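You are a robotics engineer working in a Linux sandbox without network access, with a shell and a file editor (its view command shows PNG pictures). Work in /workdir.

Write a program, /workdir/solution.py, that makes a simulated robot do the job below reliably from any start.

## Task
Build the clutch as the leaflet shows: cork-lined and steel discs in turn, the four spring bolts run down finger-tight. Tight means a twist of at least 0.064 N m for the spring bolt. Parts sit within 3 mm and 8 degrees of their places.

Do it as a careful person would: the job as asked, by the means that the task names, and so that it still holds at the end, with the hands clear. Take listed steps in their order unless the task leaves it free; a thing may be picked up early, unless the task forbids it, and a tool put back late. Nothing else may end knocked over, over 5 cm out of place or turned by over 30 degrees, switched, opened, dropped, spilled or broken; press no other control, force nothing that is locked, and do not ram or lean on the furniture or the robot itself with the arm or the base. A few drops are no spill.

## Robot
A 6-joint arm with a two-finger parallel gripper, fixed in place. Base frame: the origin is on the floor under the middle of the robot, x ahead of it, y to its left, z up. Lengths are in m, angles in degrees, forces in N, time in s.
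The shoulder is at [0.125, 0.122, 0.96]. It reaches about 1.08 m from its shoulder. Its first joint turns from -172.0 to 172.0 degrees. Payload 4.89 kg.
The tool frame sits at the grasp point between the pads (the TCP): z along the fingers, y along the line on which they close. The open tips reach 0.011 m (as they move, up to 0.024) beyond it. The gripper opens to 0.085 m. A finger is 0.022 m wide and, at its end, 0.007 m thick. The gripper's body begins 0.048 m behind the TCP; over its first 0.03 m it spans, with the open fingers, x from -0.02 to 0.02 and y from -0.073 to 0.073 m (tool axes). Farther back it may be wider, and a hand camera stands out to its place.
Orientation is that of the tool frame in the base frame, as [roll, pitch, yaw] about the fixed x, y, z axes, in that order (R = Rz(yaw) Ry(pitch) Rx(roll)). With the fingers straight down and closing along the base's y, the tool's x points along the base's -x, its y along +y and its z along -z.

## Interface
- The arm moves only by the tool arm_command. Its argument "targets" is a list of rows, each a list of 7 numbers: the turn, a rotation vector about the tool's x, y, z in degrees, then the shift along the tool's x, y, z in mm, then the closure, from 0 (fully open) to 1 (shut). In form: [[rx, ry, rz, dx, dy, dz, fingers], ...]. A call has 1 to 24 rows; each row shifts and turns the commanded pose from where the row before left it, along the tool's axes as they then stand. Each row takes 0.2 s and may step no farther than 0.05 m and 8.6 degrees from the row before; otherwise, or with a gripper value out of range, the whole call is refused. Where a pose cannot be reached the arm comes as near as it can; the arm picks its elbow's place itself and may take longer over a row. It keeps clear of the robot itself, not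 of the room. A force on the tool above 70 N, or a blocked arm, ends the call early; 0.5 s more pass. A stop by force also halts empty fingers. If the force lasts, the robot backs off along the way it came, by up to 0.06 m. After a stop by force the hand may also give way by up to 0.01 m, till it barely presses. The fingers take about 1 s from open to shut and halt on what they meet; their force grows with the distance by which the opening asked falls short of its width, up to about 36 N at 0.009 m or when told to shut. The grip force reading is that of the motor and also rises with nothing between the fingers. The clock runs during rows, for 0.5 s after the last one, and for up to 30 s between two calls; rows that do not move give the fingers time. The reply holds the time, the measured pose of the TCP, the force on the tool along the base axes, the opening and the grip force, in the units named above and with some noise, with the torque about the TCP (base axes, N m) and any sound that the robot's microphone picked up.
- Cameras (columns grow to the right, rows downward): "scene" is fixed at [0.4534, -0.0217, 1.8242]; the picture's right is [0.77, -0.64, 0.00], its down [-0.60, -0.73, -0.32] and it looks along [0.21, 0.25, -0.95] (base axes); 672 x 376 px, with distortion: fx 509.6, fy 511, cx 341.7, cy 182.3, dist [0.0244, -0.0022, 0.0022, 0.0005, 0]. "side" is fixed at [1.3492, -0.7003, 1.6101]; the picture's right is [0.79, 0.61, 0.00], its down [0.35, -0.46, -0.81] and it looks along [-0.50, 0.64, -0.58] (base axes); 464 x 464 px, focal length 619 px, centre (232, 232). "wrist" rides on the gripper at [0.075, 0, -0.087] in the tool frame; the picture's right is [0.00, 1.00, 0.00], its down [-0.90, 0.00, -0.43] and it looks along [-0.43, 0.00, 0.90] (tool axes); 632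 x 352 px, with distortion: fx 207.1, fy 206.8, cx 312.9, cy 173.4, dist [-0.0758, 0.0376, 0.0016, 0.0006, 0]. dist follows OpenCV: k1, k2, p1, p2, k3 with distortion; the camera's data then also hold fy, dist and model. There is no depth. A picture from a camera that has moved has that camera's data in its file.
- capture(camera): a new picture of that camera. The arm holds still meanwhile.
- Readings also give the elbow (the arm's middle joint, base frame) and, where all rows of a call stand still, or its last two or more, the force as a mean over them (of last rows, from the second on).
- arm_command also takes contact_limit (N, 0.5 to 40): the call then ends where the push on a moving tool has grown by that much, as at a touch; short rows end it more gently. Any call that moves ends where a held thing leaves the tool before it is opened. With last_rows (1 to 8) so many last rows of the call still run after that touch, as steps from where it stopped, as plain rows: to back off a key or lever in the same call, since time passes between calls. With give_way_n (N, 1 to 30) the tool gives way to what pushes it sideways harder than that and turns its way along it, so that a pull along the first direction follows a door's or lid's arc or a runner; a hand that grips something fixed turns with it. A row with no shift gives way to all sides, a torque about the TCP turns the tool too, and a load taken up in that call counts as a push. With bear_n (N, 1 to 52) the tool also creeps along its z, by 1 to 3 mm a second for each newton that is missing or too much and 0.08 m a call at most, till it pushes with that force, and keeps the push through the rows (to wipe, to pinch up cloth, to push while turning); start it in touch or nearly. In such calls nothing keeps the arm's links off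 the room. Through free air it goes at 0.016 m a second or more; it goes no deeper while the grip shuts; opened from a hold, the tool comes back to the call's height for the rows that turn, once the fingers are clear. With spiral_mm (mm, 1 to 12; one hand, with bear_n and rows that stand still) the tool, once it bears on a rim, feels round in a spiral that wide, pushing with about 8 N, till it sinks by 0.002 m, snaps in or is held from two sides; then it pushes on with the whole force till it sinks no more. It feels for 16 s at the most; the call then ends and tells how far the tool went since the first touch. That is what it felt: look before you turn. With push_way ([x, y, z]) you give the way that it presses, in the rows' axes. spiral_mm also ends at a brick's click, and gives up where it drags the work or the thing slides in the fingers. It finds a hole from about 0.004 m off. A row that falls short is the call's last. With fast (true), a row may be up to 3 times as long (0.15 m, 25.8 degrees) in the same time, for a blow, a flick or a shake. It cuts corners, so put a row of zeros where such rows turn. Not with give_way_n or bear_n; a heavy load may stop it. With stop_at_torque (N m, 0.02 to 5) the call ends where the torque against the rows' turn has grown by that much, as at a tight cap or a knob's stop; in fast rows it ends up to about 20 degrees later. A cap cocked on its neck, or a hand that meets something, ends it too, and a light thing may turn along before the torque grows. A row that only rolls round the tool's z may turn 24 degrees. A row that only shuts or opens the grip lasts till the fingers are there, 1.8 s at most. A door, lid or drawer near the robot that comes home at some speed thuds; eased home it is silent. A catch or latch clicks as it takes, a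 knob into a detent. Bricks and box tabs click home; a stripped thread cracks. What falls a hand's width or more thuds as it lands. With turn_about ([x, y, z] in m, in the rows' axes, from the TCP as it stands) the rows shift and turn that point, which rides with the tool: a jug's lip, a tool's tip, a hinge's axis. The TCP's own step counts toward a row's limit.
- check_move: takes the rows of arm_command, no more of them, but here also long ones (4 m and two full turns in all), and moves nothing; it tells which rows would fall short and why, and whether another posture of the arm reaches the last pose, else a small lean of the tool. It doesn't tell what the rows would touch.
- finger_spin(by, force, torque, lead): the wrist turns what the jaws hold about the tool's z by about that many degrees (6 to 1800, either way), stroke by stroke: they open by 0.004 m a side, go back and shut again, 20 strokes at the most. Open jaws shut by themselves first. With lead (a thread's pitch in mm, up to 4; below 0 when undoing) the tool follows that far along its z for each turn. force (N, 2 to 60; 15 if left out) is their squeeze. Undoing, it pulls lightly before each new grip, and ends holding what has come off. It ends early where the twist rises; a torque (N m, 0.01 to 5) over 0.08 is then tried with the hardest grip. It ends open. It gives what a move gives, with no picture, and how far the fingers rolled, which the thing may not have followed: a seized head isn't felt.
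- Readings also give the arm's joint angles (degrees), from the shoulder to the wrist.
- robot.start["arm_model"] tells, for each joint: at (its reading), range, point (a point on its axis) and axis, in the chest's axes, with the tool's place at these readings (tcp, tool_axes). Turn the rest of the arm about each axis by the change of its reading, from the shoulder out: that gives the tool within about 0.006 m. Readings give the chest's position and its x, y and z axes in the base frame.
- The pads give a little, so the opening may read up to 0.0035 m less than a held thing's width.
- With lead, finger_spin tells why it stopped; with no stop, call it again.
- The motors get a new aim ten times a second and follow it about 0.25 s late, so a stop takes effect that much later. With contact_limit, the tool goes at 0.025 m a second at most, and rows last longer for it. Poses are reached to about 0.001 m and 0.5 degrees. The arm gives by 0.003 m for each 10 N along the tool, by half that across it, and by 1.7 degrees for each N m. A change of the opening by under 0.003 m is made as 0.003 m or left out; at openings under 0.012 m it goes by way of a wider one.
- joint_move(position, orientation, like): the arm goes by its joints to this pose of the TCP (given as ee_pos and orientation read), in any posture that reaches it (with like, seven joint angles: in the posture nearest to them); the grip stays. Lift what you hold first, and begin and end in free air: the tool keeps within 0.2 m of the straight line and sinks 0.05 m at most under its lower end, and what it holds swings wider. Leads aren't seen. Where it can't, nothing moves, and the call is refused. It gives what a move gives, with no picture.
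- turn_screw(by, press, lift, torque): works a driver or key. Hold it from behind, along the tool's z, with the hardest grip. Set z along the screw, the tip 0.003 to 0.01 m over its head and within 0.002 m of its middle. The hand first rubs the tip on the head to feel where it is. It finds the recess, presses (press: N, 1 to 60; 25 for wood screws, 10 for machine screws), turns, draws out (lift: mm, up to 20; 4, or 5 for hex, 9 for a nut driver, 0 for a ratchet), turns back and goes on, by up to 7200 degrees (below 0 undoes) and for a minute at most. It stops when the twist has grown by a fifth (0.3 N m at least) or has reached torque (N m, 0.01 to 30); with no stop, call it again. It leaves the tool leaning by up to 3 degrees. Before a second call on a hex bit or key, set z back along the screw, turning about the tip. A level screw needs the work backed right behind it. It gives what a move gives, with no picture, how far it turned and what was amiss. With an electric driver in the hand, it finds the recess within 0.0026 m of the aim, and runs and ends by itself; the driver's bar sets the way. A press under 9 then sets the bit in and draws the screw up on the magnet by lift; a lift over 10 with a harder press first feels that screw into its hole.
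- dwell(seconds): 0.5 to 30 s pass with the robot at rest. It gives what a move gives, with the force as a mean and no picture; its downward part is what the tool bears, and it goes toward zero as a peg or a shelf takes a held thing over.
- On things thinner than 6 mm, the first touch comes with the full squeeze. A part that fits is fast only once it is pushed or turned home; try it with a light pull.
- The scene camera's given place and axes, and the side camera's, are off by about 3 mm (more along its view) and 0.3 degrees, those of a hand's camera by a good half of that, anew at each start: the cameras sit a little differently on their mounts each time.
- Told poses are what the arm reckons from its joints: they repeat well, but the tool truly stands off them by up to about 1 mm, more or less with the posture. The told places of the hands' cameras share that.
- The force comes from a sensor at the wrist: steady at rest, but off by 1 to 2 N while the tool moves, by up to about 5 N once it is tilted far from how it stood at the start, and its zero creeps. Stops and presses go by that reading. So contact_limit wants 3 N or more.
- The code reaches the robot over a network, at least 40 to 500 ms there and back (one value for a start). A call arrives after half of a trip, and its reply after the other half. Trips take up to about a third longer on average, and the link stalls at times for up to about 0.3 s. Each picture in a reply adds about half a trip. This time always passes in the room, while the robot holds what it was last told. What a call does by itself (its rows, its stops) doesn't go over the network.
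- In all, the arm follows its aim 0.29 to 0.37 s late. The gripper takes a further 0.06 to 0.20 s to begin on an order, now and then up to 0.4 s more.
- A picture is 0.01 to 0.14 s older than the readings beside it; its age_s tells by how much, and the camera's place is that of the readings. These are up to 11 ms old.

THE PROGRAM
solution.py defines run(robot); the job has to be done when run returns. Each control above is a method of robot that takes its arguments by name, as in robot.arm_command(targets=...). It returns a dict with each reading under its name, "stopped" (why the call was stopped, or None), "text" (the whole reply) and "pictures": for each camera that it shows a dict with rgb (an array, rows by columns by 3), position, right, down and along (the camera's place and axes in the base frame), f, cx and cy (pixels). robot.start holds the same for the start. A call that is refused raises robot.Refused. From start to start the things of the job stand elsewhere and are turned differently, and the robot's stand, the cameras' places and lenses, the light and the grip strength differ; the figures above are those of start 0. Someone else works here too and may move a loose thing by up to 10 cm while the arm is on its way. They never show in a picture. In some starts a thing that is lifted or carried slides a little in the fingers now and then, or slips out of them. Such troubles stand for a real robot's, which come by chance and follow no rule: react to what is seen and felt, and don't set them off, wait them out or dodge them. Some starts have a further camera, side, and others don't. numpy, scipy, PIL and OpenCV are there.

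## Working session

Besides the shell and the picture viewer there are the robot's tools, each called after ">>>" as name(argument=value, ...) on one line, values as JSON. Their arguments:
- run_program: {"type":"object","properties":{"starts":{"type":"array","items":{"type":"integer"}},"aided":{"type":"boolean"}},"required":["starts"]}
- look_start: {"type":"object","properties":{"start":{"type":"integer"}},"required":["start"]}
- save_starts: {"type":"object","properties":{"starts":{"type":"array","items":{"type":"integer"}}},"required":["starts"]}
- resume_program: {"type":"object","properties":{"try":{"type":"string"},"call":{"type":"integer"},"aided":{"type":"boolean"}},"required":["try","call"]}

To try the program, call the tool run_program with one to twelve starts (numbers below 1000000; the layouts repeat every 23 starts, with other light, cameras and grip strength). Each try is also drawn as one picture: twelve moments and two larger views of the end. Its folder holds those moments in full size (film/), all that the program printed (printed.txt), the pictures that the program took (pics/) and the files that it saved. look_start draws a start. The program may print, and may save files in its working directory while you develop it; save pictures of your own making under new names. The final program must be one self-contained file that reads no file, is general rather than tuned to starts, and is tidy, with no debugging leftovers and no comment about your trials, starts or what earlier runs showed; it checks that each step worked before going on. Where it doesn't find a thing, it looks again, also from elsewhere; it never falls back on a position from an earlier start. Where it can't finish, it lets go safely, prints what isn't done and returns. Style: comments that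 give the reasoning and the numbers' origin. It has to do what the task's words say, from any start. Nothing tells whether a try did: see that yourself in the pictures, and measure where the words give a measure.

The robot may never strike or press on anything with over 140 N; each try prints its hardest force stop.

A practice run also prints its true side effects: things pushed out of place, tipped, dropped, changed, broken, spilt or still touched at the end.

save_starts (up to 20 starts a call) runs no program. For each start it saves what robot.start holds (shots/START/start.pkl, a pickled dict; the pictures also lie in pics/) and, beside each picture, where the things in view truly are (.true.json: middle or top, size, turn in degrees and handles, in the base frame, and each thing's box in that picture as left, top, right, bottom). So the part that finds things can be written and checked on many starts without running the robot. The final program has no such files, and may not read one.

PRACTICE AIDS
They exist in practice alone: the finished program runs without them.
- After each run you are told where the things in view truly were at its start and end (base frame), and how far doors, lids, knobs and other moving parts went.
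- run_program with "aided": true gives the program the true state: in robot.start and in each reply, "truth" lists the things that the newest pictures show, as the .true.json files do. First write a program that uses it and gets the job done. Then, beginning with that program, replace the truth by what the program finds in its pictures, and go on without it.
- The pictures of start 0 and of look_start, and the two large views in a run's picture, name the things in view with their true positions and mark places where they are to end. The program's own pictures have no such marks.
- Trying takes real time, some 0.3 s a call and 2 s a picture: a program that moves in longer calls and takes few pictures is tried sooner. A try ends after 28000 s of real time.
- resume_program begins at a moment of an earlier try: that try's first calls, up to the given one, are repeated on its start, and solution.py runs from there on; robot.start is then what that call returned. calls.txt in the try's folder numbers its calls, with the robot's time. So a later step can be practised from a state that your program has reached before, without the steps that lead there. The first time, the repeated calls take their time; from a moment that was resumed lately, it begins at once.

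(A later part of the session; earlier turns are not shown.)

```bash
cd /workdir; ls dev; cat dev/build.sh dev/final.sh; wc -l dev/s*.py
```

```text
build.sh
calls.py
cam.py
common.py
dry.py
ed.py
ends.py
final.sh
final_049.py.txt
jj.py
kin.py
kl.py
lib0.py
m1.py
m2.py
m3.py
m4.py
m5.py
out.sh
rs.sh
s1_core.py
s2_kit.py
s3_fixtures.py
s4_discs.py
s5_parts.py
s6_move.py
s7_survey.py
s8_handle.py
s9_discs.py
s9_zfit.py
s9_zrun.py
seeds.py
seq.py
show.py
slips.py
step.sh
stops.sh
sum.sh
t_a.py
t_cal.py
t_cand.py
t_col.py
t_col2.py
t_dims.py
t_dry.py
t_dry2.py
t_fit.py
t_fix.py
t_kin.py
t_leaf.py
t_leaf2.py
t_parts.py
t_rack.py
t_rack2.py
t_ring.py
t_seat.py
t_where.py
t_x.py
t_y.py
truth.py
unused.py
x_all.py
x_base.py
x_close.py
x_disc.py
x_drop.py
x_peek.py
x_r1.py
x_small.py
x_stress.py
x_survey.py
x_t.py
#!/bin/bash
cd /workdir/dev; cat s[0-9]*_*.py "$@" > ../solution.py; python3 -m py_compile ../solution.py && wc -l ../solution.py
#!/bin/bash
cd /workdir/dev; cat s[0-9]*_*.py | grep -v -E '^\s*if DEBUG|^DEBUG = None' > ../solution.py; python3 -m py_compile ../solution.py && wc -l ../solution.py; grep -n "DEBUG\|self.note" ../solution.py
   442 dev/s1_core.py
   164 dev/s2_kit.py
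    79 dev/s3_fixtures.py
   184 dev/s4_discs.py
   149 dev/s5_parts.py
   178 dev/s6_move.py
   180 dev/s7_survey.py
   304 dev/s8_handle.py
   295 dev/s9_discs.py
   190 dev/s9_zfit.py
    29 dev/s9_zrun.py
    31 dev/seeds.py
    13 dev/seq.py
    15 dev/show.py
    14 dev/slips.py
  2267 total
```

```bash
cd /workdir; cat dev/s9_discs.py; ls; ls tries 2>/dev/null | tail -20
```

```text
# ---------------------------------------------------------------- laying the discs into the basket

class DiscGrip:
    """A way to hold a disc: the tool's pose in a frame at the disc's middle, whose x points away from the hand."""

    def __init__(self, kind, merit, roll=None, lean=0.0):
        self.by_faces, self.merit = roll is None, merit
        if self.by_faces:  # between two tabs, the tips reaching in to the lining's inner edge
            self.angles, self.width, self.opening = kind.plain, kind.thickness, 16 * MM
            self.tool = frame_zx((-69 * MM, 0, 0), EX, EY)
        else:  # across the ring at a tab or tooth; leaning, the pads reach down with a corner
            self.angles, self.width = np.arange(0, 360, kind.period), kind.radius - kind.inner + 0.5 * MM
            self.opening = self.width + 8 * MM
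            tips = level((self.width / 2 - kind.radius, 0, -kind.thickness / 2), roll) @ turn(EY, -lean)
            self.tool = pads_at(tips, self.width) @ shift(x=PAD_HALF_WIDTH if lean else 0)

    @classmethod
    def all(cls, kind):
        """Upright pads, whose tips are rounded, ride up over the 2 mm edge of a steel disc."""
        leans = [(0.25, 48.0), (-0.2, 0.0)] if kind is CORK else [(0.25, 48.0)]
        return [cls(kind, 0.9)] + [cls(kind, merit, roll, lean) for merit, lean in leans for roll in (90, 270)]

    def frames(self, pose):
        return [pose @ turn(UP, angle) @ turn(EX, flip) for angle in self.angles for flip in (0, 180)]


class DiscLayer(Handler):
    """Carries the discs from the rack into the basket and sees each one onto its seat."""

    def slot_pose(self, kind, slot):
        return self.rack @ shift(slot * RACK_PITCH, 0, RACK_CENTRE) @ turn(EY, -90) @ turn(UP, kind.plain[0])

    def in_slot(self, kind, slot, sides):
        """The pose of the disc in this slot, seen from these sides of the rack's open end; None if it does not show."""
        guess, outward = self.slot_pose(kind, slot), azimuth(self.rack[:3, 0] * kind.rack_end)
        self.racked.add(slot)
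        views = [self.look(guess[:3, 3] + 15 * MM * UP, 0.19, outward + side, 42) for side in sides]
        views = [view for view in views if view is not None]
        self.racked.remove(slot)
        if not views:
            return None

        def leaning(poses):
            return 0.3 * np.abs(poses[:, 2, 2]) + 5 * np.abs(poses[:, 2, 3] - guess[2, 3])

        pose, match = kind.fit(views, guess, (1 * MM, 3 * MM, 4 * MM, 2, 1, kind.period / 3), None, leaning, self.bench + RACK_TOP)
        off = as_six(inverse(guess) @ pose)
        if DEBUG: DEBUG('rack', slot, round(float(match), 2), (off * [1e3, 1e3, 1e3, 57, 57, 57]).round(1))
        if match < 0.15 or np.linalg.norm(off[:3]) > 12 * MM:
            return None
        self.rack = moved(self.rack, (pose - guess)[:3, 3] * (1, 1, 0) / 2)
        spin = wrap(np.degrees(off[5]), kind.period)  # the fit is good to 2 degrees, the rack holds a disc truer than that
        return pose @ turn(UP, -spin) if abs(spin) < 3 else pose

    def rests(self, kind, pose):
        """Whether a disc in this pose touches the bench or something on it, without sinking into the bench."""
        spheres = place_spheres(pose, kind.spheres())
        height = spheres[:, 2].min() - self.bench
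        return height > -6 * MM and min(clearance(spheres, self.solids()), height) < 10 * MM

    def could_stray(self, kind, pose):
        """Not strays are the discs in the pack, and rings that belong to other work farther along the bench."""
        place = apply(inverse(self.kit), pose[:3, 3])
        return self.rests(kind, pose) and np.linalg.norm(place - (0, 0, 0.045)) > 15 * MM and abs(place[0]) < 0.55

    def grounded(self, kind, pose, view):
        """Seen from one side only, a ring can seem to hang in the air. It then lies on the bench, along the same sight line."""
        if self.rests(kind, pose):
            return pose
        sight = pose[:3, 3] - view.position
        return level(view.position + sight * (self.bench + kind.thickness / 2 - view.position[2]) / sight[2], azimuth(pose[:3, 0]))

    def find_stray(self, kind):
        """Searches the bench for a disc that was not there at first, and measures its pose from close by."""
        for aside in (0, 60, -60):
            views, fits = self.overview(aside), []
            for guess, strength in kind.candidates(views, self.first_views, self.kit):
                seeing = self.nearest_seeing(views, guess[:3, 3], 4)
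                if seeing:
                    guess = self.grounded(kind, guess, seeing[0])
                    pose, match = kind.fit(seeing, guess, (4 * MM, 4 * MM, 4 * MM, 6, 6, kind.period / 2), count=240)
                    fits += [(match + 0.3 * strength, pose)] if self.could_stray(kind, pose) else []
            match, pose = max(fits, key=lambda fit: fit[0], default=(0, None))
            if DEBUG: DEBUG('stray', np.round([fit[0] for fit in fits], 2))
            if match > 0.17:
                self.loose.append(Thing(kind, pose))
                yaw = azimuth(pose[:3, 2] * np.sign(pose[2, 2])) if tilt_of(pose) > 20 else self.toward_robot(pose[:3, 3])
                close = [self.look(pose[:3, 3], 0.19, yaw + side, 30, leeway=40) for side in (-70, 0, 70)]
                views = [view for view in close if view is not None] or self.nearest_seeing(views, pose[:3, 3], 4)
                self.loose.pop()
                pose, match = kind.fit(views, pose, (2 * MM, 2 * MM, 2 * MM, 2, 2, kind.period / 3))
                if DEBUG: DEBUG(' close', round(float(match), 2), (apply(inverse(self.kit), pose[:3, 3]) * 1000).round(1), round(tilt_of(pose)))
                if match > 0.12 and self.could_stray(kind, pose):
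                    return pose
        raise GiveUp(f"a {kind.name} has gone astray and is not to be found")

    def disc_grasps(self, kind, pose):
        """Grips with their frames: those with room first, and of these the ones by the faces and nearest to the plumb line."""
        solids, found = self.solids(), []
        for grip in DiscGrip.all(kind):
            for disc in grip.frames(pose):
                tool = disc @ grip.tool
                joints = self.kinematics.solve(tool)
                if joints is not None and tool[2, 2] < 0.1:
                    room = self.room([tool @ shift(z=-back) for back in (2.5 * MM, 0.015, 0.035)], grip.opening, solids)
                    turning = abs(joints[5] - self.arm.joints[5]) / 3600
                    found += [(min(room / (3 * MM), 1) + grip.merit - 0.5 * tool[2, 2] - turning, grip, disc)] if room > 0.5 * MM else []
        return [entry[1:] for entry in sorted(found, key=lambda entry: -entry[0])]

    def drag_disc(self, kind, pose):
        """Presses a corner of the shut pads on the near side of a disc that no grip gets at, and draws it 12 cm closer."""
        arm, solids, ring = self.arm, self.solids(), place_spheres(pose, kind.spheres())
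        arm.open_to(0)
        for aside, lean in itertools.product(sorted(range(-75, 76, 15), key=abs), (30, 40, 45, 50)):
            yaw = self.toward_robot(pose[:3, 3]) + aside
            corner = pose[:3, 3] + 51 * MM * heading(yaw) + kind.thickness / 2 * UP
            tool = pads_at(level(corner, yaw + 180) @ turn(EY, -lean), 0) @ shift(x=PAD_HALF_WIDTH)
            way = [moved(tool, far * heading(yaw) + 4 * MM * UP) for far in np.linspace(0, 0.12, 6)]
            above = moved(tool, 0.025 * UP)
            if self.room(way, 0, solids, place_spheres(inverse(tool), ring)) > 1 * MM and self.plan(arm.aim, above, 15 * MM):
                self.travel(above, 15 * MM)
                arm.line(moved(tool, -6 * MM * UP), step=2 * MM, contact_limit=4)
                if DEBUG: DEBUG('drag', aside, lean, ((arm.pose - tool)[:3, 3] * 1000).round(1))
                arm.line(moved(arm.aim, -1 * MM * UP))
                arm.line(moved(arm.aim, 0.12 * heading(yaw)), step=5 * MM, contact_limit=25)
                if DEBUG: DEBUG(' dragged', arm.reply['stopped'], arm.force)
                arm.line(moved(arm.aim, 0.04 * UP), step=10 * MM)
                return
        raise GiveUp(f"a {kind.name} lies where the fingers cannot get at it")

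    def take_disc(self, kind, pose, skip=0):
        """Grips the disc and lifts it clear; returns the grip, or None if the fingers did not get it."""
        arm = self.arm
        grasps = self.disc_grasps(kind, pose)
        if not grasps:
            return self.drag_disc(kind, pose) if tilt_of(pose) < 10 else None
        grip, disc = grasps[skip % len(grasps)]
        tool, self.loose = disc @ grip.tool, self.loose + [Thing(kind, pose)]
        start = tool @ shift(z=-0.035)
        arm.open_to(grip.opening)
        try:
            self.travel(start)
        except Balked:
            return None
        finally:
            self.loose.pop()
        arm.settle(start, lambda now: np.abs((inverse(start) @ now)[:2, 3] * (1, 0.5)).max(), 0.4 * MM)
        touched = arm.line(tool @ shift(z=0 if grip.by_faces else 4 * MM), step=6 * MM, contact_limit=4)
        off = (inverse(tool) @ arm.pose)[:3, 3]
        if off[2] > -4 * MM:
            if touched and not grip.by_faces:  # the tips catch so low an edge only while they bear on its support
                arm.line(arm.aim @ shift(z=1.5 * MM))
            arm.open_to(0)
        if DEBUG: DEBUG('take', grip.by_faces, round(tool[2, 2], 2), arm.width, (off * 1000).round(1))
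        if not max(grip.width - 3.5 * MM, 1 * MM) < arm.width < grip.width + 2 * MM:
            arm.open_to(grip.opening)
            arm.line(start, step=8 * MM)
            return None
        self.held, arm.holding = Thing(kind, inverse(grip.tool @ frame(off * (1, 0, 1)))), True
        self.load = place_spheres(self.held.pose, kind.spheres())
        self.lift_disc(pose)
        return grip

    def lift_disc(self, pose):
        """Lifts the disc by the freest way. Out of its slot it is tipped over at once: dropped upright, it would roll."""
        arm, axis = self.arm, pose[:3, 2] * np.sign(pose[2, 2])
        spheres, solids = place_spheres(arm.pose, self.load), self.solids()
        ways = [unit(UP - 0.99 * axis[2] * axis)]  # up in its own plane, as out of a slot
        ways += [UP, -arm.pose[:3, 2], axis] if tilt_of(pose) < 70 else []
        way = max(ways, key=lambda way: 2 * MM * way[2] + sum(
            min(clearance(spheres + np.r_[way * far, 0], solids), 5 * MM) for far in (0.015, 0.03, 0.045)))
        tipping = []
        if tilt_of(pose) > 80:
            kind = self.held.part
            out = moved(arm.aim, (self.bench + RACK_TOP + 3 * MM + kind.radius - pose[2, 3]) * UP)
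            edge = frame((*pose[:2, 3], self.bench + RACK_TOP + 3 * MM), self.rack[:3, :3])
            tipping = [moved(edge @ turn(EY * kind.rack_end, angle) @ inverse(edge) @ out, angle / 5 * MM * UP)
                       for angle in np.arange(0, 43 if kind is STEEL else 17, 8.4)]  # its tabs soon stop a cork disc that leans
        if tipping and self.room(tipping[1:], arm.width, solids, self.load) > 1 * MM:
            stopped = arm.glide(straight(arm.aim, tipping[0], 10 * MM) + tipping[1:], contact_limit=12)
            self.check_grip()
            if not stopped:
                return
        arm.line(moved(arm.aim, 0.045 * way), step=10 * MM, contact_limit=15)
        self.check_grip()

    def lay_in(self, kind, grip):
        """Dips the disc's far side between hub and wall, which lines it up, and lets it go.

        At a slope of 15 degrees, and no less, the lower finger clears the wall.
        """
        arm, hold = self.arm, self.held.pose
        discs = [self.kit @ turn(UP, angle) @ shift(1 * MM, 0, 64 * MM) @ turn(EY, 15) @ turn(EX, flip)
                 for angle in grip.angles for flip in (0, 180)]
        solids, tools = self.solids(but=self.basket), [disc @ inverse(hold) for disc in discs]
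        tools = [tool for tool in tools if tool[2, 2] < 0 and self.room([tool], grip.opening, self.posts()) > 1 * MM]
        goal = self.travel_above(self.by_ease(tools, grip.opening, 8 * MM, solids), 0.04, kind.berth)
        above = moved(goal, 0.018 * UP)
        arm.line(above)
        arm.settle(above, lambda pose: sideways(pose @ hold, goal @ hold), 0.6 * MM)
        self.check_grip()
        arm.line(goal, step=1.5 * MM, contact_limit=4)
        self.check_grip()
        if DEBUG: DEBUG('dip', round(azimuth(self.kit[:3, :3].T @ (goal @ hold)[:3, 0])), round((arm.pose - goal)[2, 3] * 1000, 1))
        if grip.by_faces:
            self.forget_load()
            arm.send([moved(arm.aim, 1 * MM * UP), moved(arm.aim, 2 * MM * UP)], closure=1 - 13 * MM / FULL_OPENING)
            arm.line(arm.aim @ shift(z=-0.021), step=3 * MM)
            arm.line(moved(arm.aim @ shift(z=-0.02), 0.04 * UP))
        else:
            self.let_go()

    def press_rim(self, pose, seat):
        """Presses a slanting disc's high side down, one finger between hub and wall and the other outside the basket.

        With its pad's face at a radius of 57.5 mm the finger just clears both the wall and the splines.
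        """
        arm, opening, toward = self.arm, 18 * MM, azimuth(-pose[:3, 2] * np.sign(pose[2, 2]))
        tip = apply(self.kit, (57.5 * MM + opening / 2) * heading(toward) + (seat + 8 * MM) * UP)
        tools = [pads_at(level(tip, azimuth(self.kit[:3, 0]) + toward + side), opening) for side in (-90, 90)]
        arm.open_to(opening)
        goal = self.travel_above(self.by_ease(tools, opening, 3 * MM, self.solids(but=self.basket)), 0.08 - seat, 10 * MM)
        above = moved(goal, (0.08 - seat) * UP)
        arm.settle(above, lambda now: sideways(now, goal), 0.4 * MM)
        arm.line(goal, step=2 * MM, contact_limit=12)
        if DEBUG: DEBUG('press', round(toward), round((arm.pose - goal)[2, 3] * 1000, 1))
        arm.line(above, step=10 * MM)

    def shuffle(self, kind, pose):
        """Slides and turns a disc that lies on top with both fingertips, till its tabs or teeth find their slots."""
        arm = self.arm
        spin = wrap(azimuth(pose[:3, 0]), kind.period)
        top = self.kit @ frame(pose[:3, 3] + kind.thickness / 2 * UP)
        tools = [pads_at(top @ turn(UP, azimuth(pose[:3, 3]) + side), FULL_OPENING) for side in (0, 180, 30, -30, 150, -150)]
        tools = [tool for tool in tools if self.kinematics.solve(tool, margin=8 + abs(spin)) is not None]
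        tool = self.travel_above(self.by_ease(tools, FULL_OPENING, 3 * MM, self.solids(but=self.basket)), 0.03, 10 * MM)
        if arm.line(moved(tool, -3 * MM * UP), step=2 * MM, contact_limit=4):
            pressing = inverse(top) @ moved(arm.aim, -2 * MM * UP)  # the arm's give turns 2 mm into some 6 N
            centred = self.kit @ shift(z=pose[2, 3] + kind.thickness / 2) @ turn(UP, -spin)
            way = straight(top, centred, 1.5 * MM, 1.5)
            way += [centred @ frame(step) @ turn(UP, twist) for twist in (2, -2, 0) for step in circle(1.5 * MM, 6)]
            arm.send([top @ pressing] + [step @ pressing for step in way], contact_limit=20)
        if DEBUG: DEBUG('shuffle', round(spin, 1), arm.reply['stopped'], round((arm.pose - tool)[2, 3] * 1000, 1), arm.force)
        arm.line(moved(arm.aim, 0.035 * UP), step=10 * MM)

    def see_basket(self, index):
        self.arm.open_to(FULL_OPENING)
        middle, front = apply(self.kit, (0, 0, HUB_TOP)), azimuth(-self.kit[:3, 1])
        views = []
        for distance, side, slant in ((0.16, 0, 0), (0.17, 90, 25)):
            views += filter(None, [self.look(middle, distance, front + side, slant, leeway=90)])
            pose, seated = disc_in_basket(views, self.kit, index) if views else (None, False)
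            if seated:
                break
        if DEBUG: DEBUG('see', seated, *([] if pose is None else [(pose[:3, 3] * 1000).round(1), round(tilt_of(pose)), round(azimuth(-pose[:3, 2] * np.sign(pose[2, 2])))]))
        if DEBUG: self.note(None)
        return pose, seated

    def seat(self, index):
        """Works a disc that is on the basket down to its seat; returns whether it is there, and else its pose if seen."""
        for _ in range(9):
            pose, seated = self.see_basket(index)
            if seated or pose is None or np.linalg.norm(pose[:2, 3]) > 15 * MM:
                break
            if tilt_of(pose) < 7 and pose[2, 3] > HUB_TOP - 2 * MM:
                self.shuffle(PACK[index], pose)
            else:
                self.press_rim(pose, seat_height(index))
        return seated, None if pose is None else self.kit @ pose

    def lay_disc(self, index):
        kind, pose, misses = PACK[index], None, 0
        slot = max((slot for slot in self.racked if (slot > 0) == (kind is STEEL)), key=abs)
        for attempt in range(8):
            if pose is None:  # a disc that slips early drops back into its slot
                pose = self.in_slot(kind, slot, (-25, 25))
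            if pose is None and misses < 2:  # sunlight can blot out the face that it falls on
                pose = self.in_slot(kind, slot, (-130, 130))
            if pose is None:  # one not yet touched is felt for where the survey of the rack showed it
                pose = self.find_stray(kind) if attempt else self.slot_pose(kind, slot)
            try:
                grip = self.take_disc(kind, pose, misses)
                if grip is None:
                    pose, misses = None, misses + 1
                    continue
                self.lay_in(kind, grip)
            except Lost:
                if DEBUG: DEBUG('LOST')
                self.recover()
            seated, pose = self.seat(index)
            if seated:
                return
        raise GiveUp(f"the {kind.name} will not go onto its seat")
__pycache__
dev
pics
runs
shots
solution.py
start0
v
```

```bash
cd /workdir; cat dev/s9_zfit.py dev/s9_zrun.py
```

```text
# ---------------------------------------------------------------- fitting the small parts

TWIST = 0.11  # N m: finger-tight, and well over the 0.064 asked for in spite of the sensor's noise


class Fitter(DiscLayer):
    """Fits the push piece, the bearing, the plate, the springs and the bolts."""

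    @staticmethod
    def turned_every_way(pose, part):
        return [pose @ turn(UP, yaw) for yaw in range(0, 360, part.period or 15)]

    def stands(self, part, near):
        """Frames in which the part can stand: with its stem in a hole of the block, or on the bare bench."""
        if not part.stem:
            return [level(spot) for spot in self.free_spots(part, near)[:4]]
        holes = apply(self.block, BLOCK_HOLES[[2, 1, 3] if part is BOLT else [4, 0]])
        return [level(hole - part.stem * UP) for hole in holes]

    def confirm_stand(self, part, stand):
        """The stand as measured from above, or None if its hole is not there or not of the stem's size."""
        if not part.stem:
            return stand
        hole = apply(stand, (0, 0, part.stem))
        views = (self.look(hole, 0.15, self.toward_robot(hole), slant, leeway=180) for slant in (3, 15, 30))
        view = next(filter(None, views), None)  # at the end of its reach the arm can only look aslant
        if view is None:
            return None
        fits = [find_bore(view, hole, 5 * MM, radius=radius, rim=8 * MM) for radius in (2.75 * MM, 3.75 * MM)]
        (point, match), (_, other) = fits if part is BOLT else fits[::-1]
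        if DEBUG: DEBUG('hole', np.round([match, other], 2))
        return level(point - part.stem * UP) if match > max(other, 0.8) else None

    def park(self, stand):
        """Stands the held part there and returns it; what will not stand there is laid on the bench."""
        part = self.held.part
        if stand is None or not self.insert(self.turned_every_way(stand, part), part.stem):
            self.put_down()
            return None
        self.let_go()
        self.loose.append(Thing(part, stand))
        return self.loose[-1]

    def stand_up(self, thing):
        """Stands a lying part up; returns it if it stands. One that cannot be taken by its head is laid out first."""
        part, tried = thing.part, False
        for stand in self.stands(part, thing.middle):
            seats = self.turned_every_way(stand, part)
            grasp = self.roomiest(self.head_grasps(thing), thing, lambda tool: self.can_place(thing, tool, seats, part.stem))
            if grasp is not None:
                stand, tried = self.confirm_stand(part, stand), True
                if stand is not None:
                    return self.park(stand) if self.take(thing, *grasp) else None
        if tried:
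            self.block = find_block(self.overview(), self.kit)[0]
        else:
            self.bring_out(thing)
        return None

    def sees_on(self, part, seat):
        """Whether two slanting pictures show the part on this seat."""
        middle, front = part.middle(seat), azimuth(-self.kit[:3, 1])
        self.arm.open_to(FULL_OPENING)
        views = [view for side in (-45, 45) if (view := self.look(middle, 0.16, front + side, 30, leeway=45))]
        if not views:
            return False
        images = [part.images(view, self.kit) for view in views]
        pose, match = part.fit(views, images, level(seat[:3, 3], azimuth(seat[:3, 0])), np.eye(4), 2 * MM, 2.0, count=48, rounds=5)
        if DEBUG: DEBUG('sees', part.name, round(float(match), 2), round(sideways(pose, seat) * 1000, 1)); self.note(part)
        return match > 0.3 and sideways(pose, seat) < 2.5 * MM

    def after_slip(self, part, seat):
        """Tells whether a part that has slipped dropped onto its seat; if not, notes where to look for it first."""
        off = sideways(self.arm.pose @ self.held.pose, seat)
        self.recover()
        if off < 5 * MM and self.sees_on(part, seat):
            return True
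        self.loose.append(Thing(part, self.taken.pose))  # most often it drops back to where it was
        return False

    def bring_to(self, part, seat, depth):
        """Brings a part of this kind to its seat; tells whether the fingers now hold it there."""
        seats = self.turned_every_way(seat, part)
        thing = self.find(part)
        if thing.misses == 2:  # laid down anew, it may be easier to take
            self.haul(thing)
            return False
        thing = thing if thing.upright else self.stand_up(thing)
        if thing is None:
            return False
        grasp = self.roomiest(self.head_grasps(thing), thing, lambda tool: self.can_place(thing, tool, seats, depth))
        if grasp is None:
            self.haul(thing)
        elif self.take(thing, *grasp):
            if self.insert(seats, depth):
                return True
            stands = (self.confirm_stand(part, stand) for stand in self.stands(part, thing.middle))
            self.park(next((stand for stand in stands if stand is not None), None))
        return False

    def fit(self, part, place, height, depth, finish=None):
        """Fits one part: sets it on at this height, going in by `depth`, and then has `finish` drive it home."""
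        seat = self.kit @ shift(*place[:2], height)
        for _ in range(12):
            try:
                done = self.bring_to(part, seat, depth)
                if done:
                    self.let_go() if part is not BOLT else self.forget_load()
            except Lost:
                if DEBUG: DEBUG('LOST', self.arm.reply['time'], (apply(inverse(self.kit), self.arm.pose[:3, 3]) * 1000).round())
                done = self.after_slip(part, seat)
            except Balked as trouble:
                if DEBUG: DEBUG('balked', trouble)
                done = False
                self.withdraw()
            home = (finish(seat) if finish else seat) if done else None
            if home is not None:
                self.fitted.append(Thing(part, home))
                self.wanted[part] -= 1
                if DEBUG: self.sees_on(part, home)
                return
        raise GiveUp(f"the {part.name} will not go into its place")

    def press_bearing(self, seat):
        """The bearing is a push fit: two fingertips astride the pin press it home, the arm's give setting the force."""
        arm, opening = self.arm, 14 * MM
        tools = [pads_at(self.kit @ level((0, 0, BEARING_SEAT + BEARING.length), yaw), opening) for yaw in range(0, 360, 90)]
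        arm.open_to(opening)
        home = self.travel_above(self.by_ease(tools, opening, 0.0, []), 18 * MM, 5 * MM)
        above = moved(home, 18 * MM * UP)
        arm.settle(above, lambda pose: sideways(pose, home), 0.4 * MM)
        rest = arm.force[2]
        arm.line(moved(home, -3 * MM * UP), step=3 * MM, contact_limit=4)
        for _ in range(14):  # 2.5 mm more is some 7 N more; a push fit takes 45 N at most
            short, force = (arm.pose - home)[2, 3], arm.force[2] - rest
            if force > (30 if short < 1.5 * MM else 46) or arm.send([moved(arm.aim, -2.5 * MM * UP)] * 2):
                break
        if DEBUG: DEBUG('pressed', round(short * 1000, 1), round(force))
        arm.line(moved(above, 0.015 * UP), step=8 * MM)
        if short > 2.5 * MM:
            raise GiveUp("the release bearing will not go home")
        return self.kit @ shift(z=BEARING_SEAT) if short > -3 * MM else None

    def head_height(self, over):
        """Feels with the shut fingertips how far the bolt under this tool pose stands above its seat."""
        arm = self.arm
        tight = pads_at(level((*over[:2, 3], self.bench + BOLT_SEAT + BOLT.length), azimuth(arm.aim[:3, 0])), 0)
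        arm.line(moved(tight, 16 * MM * UP), step=8 * MM)
        arm.open_to(0)
        arm.line(moved(tight, -5 * MM * UP), step=1.5 * MM, contact_limit=4)
        proud = (arm.pose - tight)[2, 3]
        arm.line(moved(tight, 16 * MM * UP), step=8 * MM)
        return proud

    def run_down(self, seat):
        """Spins the bolt down till the twist rises, and feels whether its head is down as well."""
        arm, proud = self.arm, BOLT_START - BOLT_SEAT
        tight = seat @ shift(z=-proud)
        tools = [pads_at(pose @ shift(z=BOLT.grip + 0.5 * MM), BOLT.width) for pose in self.turned_every_way(tight, BOLT)]
        tool = next(self.by_ease(tools, BOLT.width, 0.0), moved(arm.aim, -proud * UP))
        for _ in range(3):
            stops = 0
            for _ in range(6):
                if arm.width > BOLT.width + 3 * MM or arm.width < 5 * MM:
                    arm.open_to(BOLT.width + 8 * MM)
                    self.approach_head(moved(tool, proud * UP))
                reply = arm.read(self.robot.finger_spin(by=1800, torque=TWIST, lead=BOLT_PITCH / MM))
                arm.anchor()
                arm.closure = 1 - arm.width / FULL_OPENING
                proud = max(proud - BOLT_PITCH * reply["fingers rolled"] / 360, 0)
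                stops += "twist" in (reply["stopped"] or "")
                if DEBUG: DEBUG(' spin', reply["fingers rolled"], round((arm.pose - tool)[2, 3] * 1000, 1), arm.width, reply["stopped"])
                if stops == 2:  # a second try at the same twist shows that the first stop was no passing jerk
                    break
            arm.line(moved(arm.aim, 0.016 * UP), step=8 * MM)
            proud = self.head_height(tool)
            if DEBUG: DEBUG(' head', round(proud * 1000, 1))
            if proud < -3.5 * MM:
                return None
            if stops == 2 and proud < 2 * MM:
                return tight
        raise GiveUp("a spring bolt will not run down")

    def approach_head(self, tool):
        """Rolls the wrist back by the way that its range allows, and lowers the open fingers round the head."""
        arm = self.arm
        arm.glide(self.swing(arm.aim, moved(tool, (arm.aim - tool)[2, 3] * UP)) or [])
        arm.line(tool, step=3 * MM, contact_limit=5)


# ---------------------------------------------------------------- the job

def steps(fitter):
    """The leaflet's steps, each with its name. The bolts are run down crosswise."""
    plan = [(f"disc {index + 1} of the pack ({kind.name})", fitter.lay_disc, (index,)) for index, kind in enumerate(PACK)]
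    plan += [("the push piece", fitter.fit, (PUSH_PIECE, (0, 0), PIECE_SEAT, PUSH_PIECE.stem)),
             ("the release bearing", fitter.fit, (BEARING, (0, 0), BEARING_SEAT + 7.5 * MM, 4 * MM, fitter.press_bearing)),
             ("the pressure plate", fitter.fit, (PLATE, (0, 0), PLATE_SEAT, POST_TOP - PLATE_SEAT))]
    plan += [(f"spring {n + 1}", fitter.fit, (SPRING, post, SPRING_SEAT, POST_TOP - SPRING_SEAT)) for n, post in enumerate(POSTS)]
    plan += [(f"spring bolt {n + 1}", fitter.fit, (BOLT, post, BOLT_START, 3 * MM, fitter.run_down))
             for n, post in enumerate(POSTS[[0, 2, 1, 3]])]
    return plan


def run(robot):
    fitter = Fitter(robot)
    remaining = steps(fitter)
    try:
        fitter.survey()
        while remaining:
            _, step, arguments = remaining[0]
            step(*arguments)
            remaining.pop(0)
        print("The clutch is built and its four bolts are tight.")
    except (GiveUp, robot.Refused) as trouble:
        print(f"Stopped, because {trouble}. Not done: {', '.join(name for name, _, _ in remaining)}.")
    fitter.withdraw()
```

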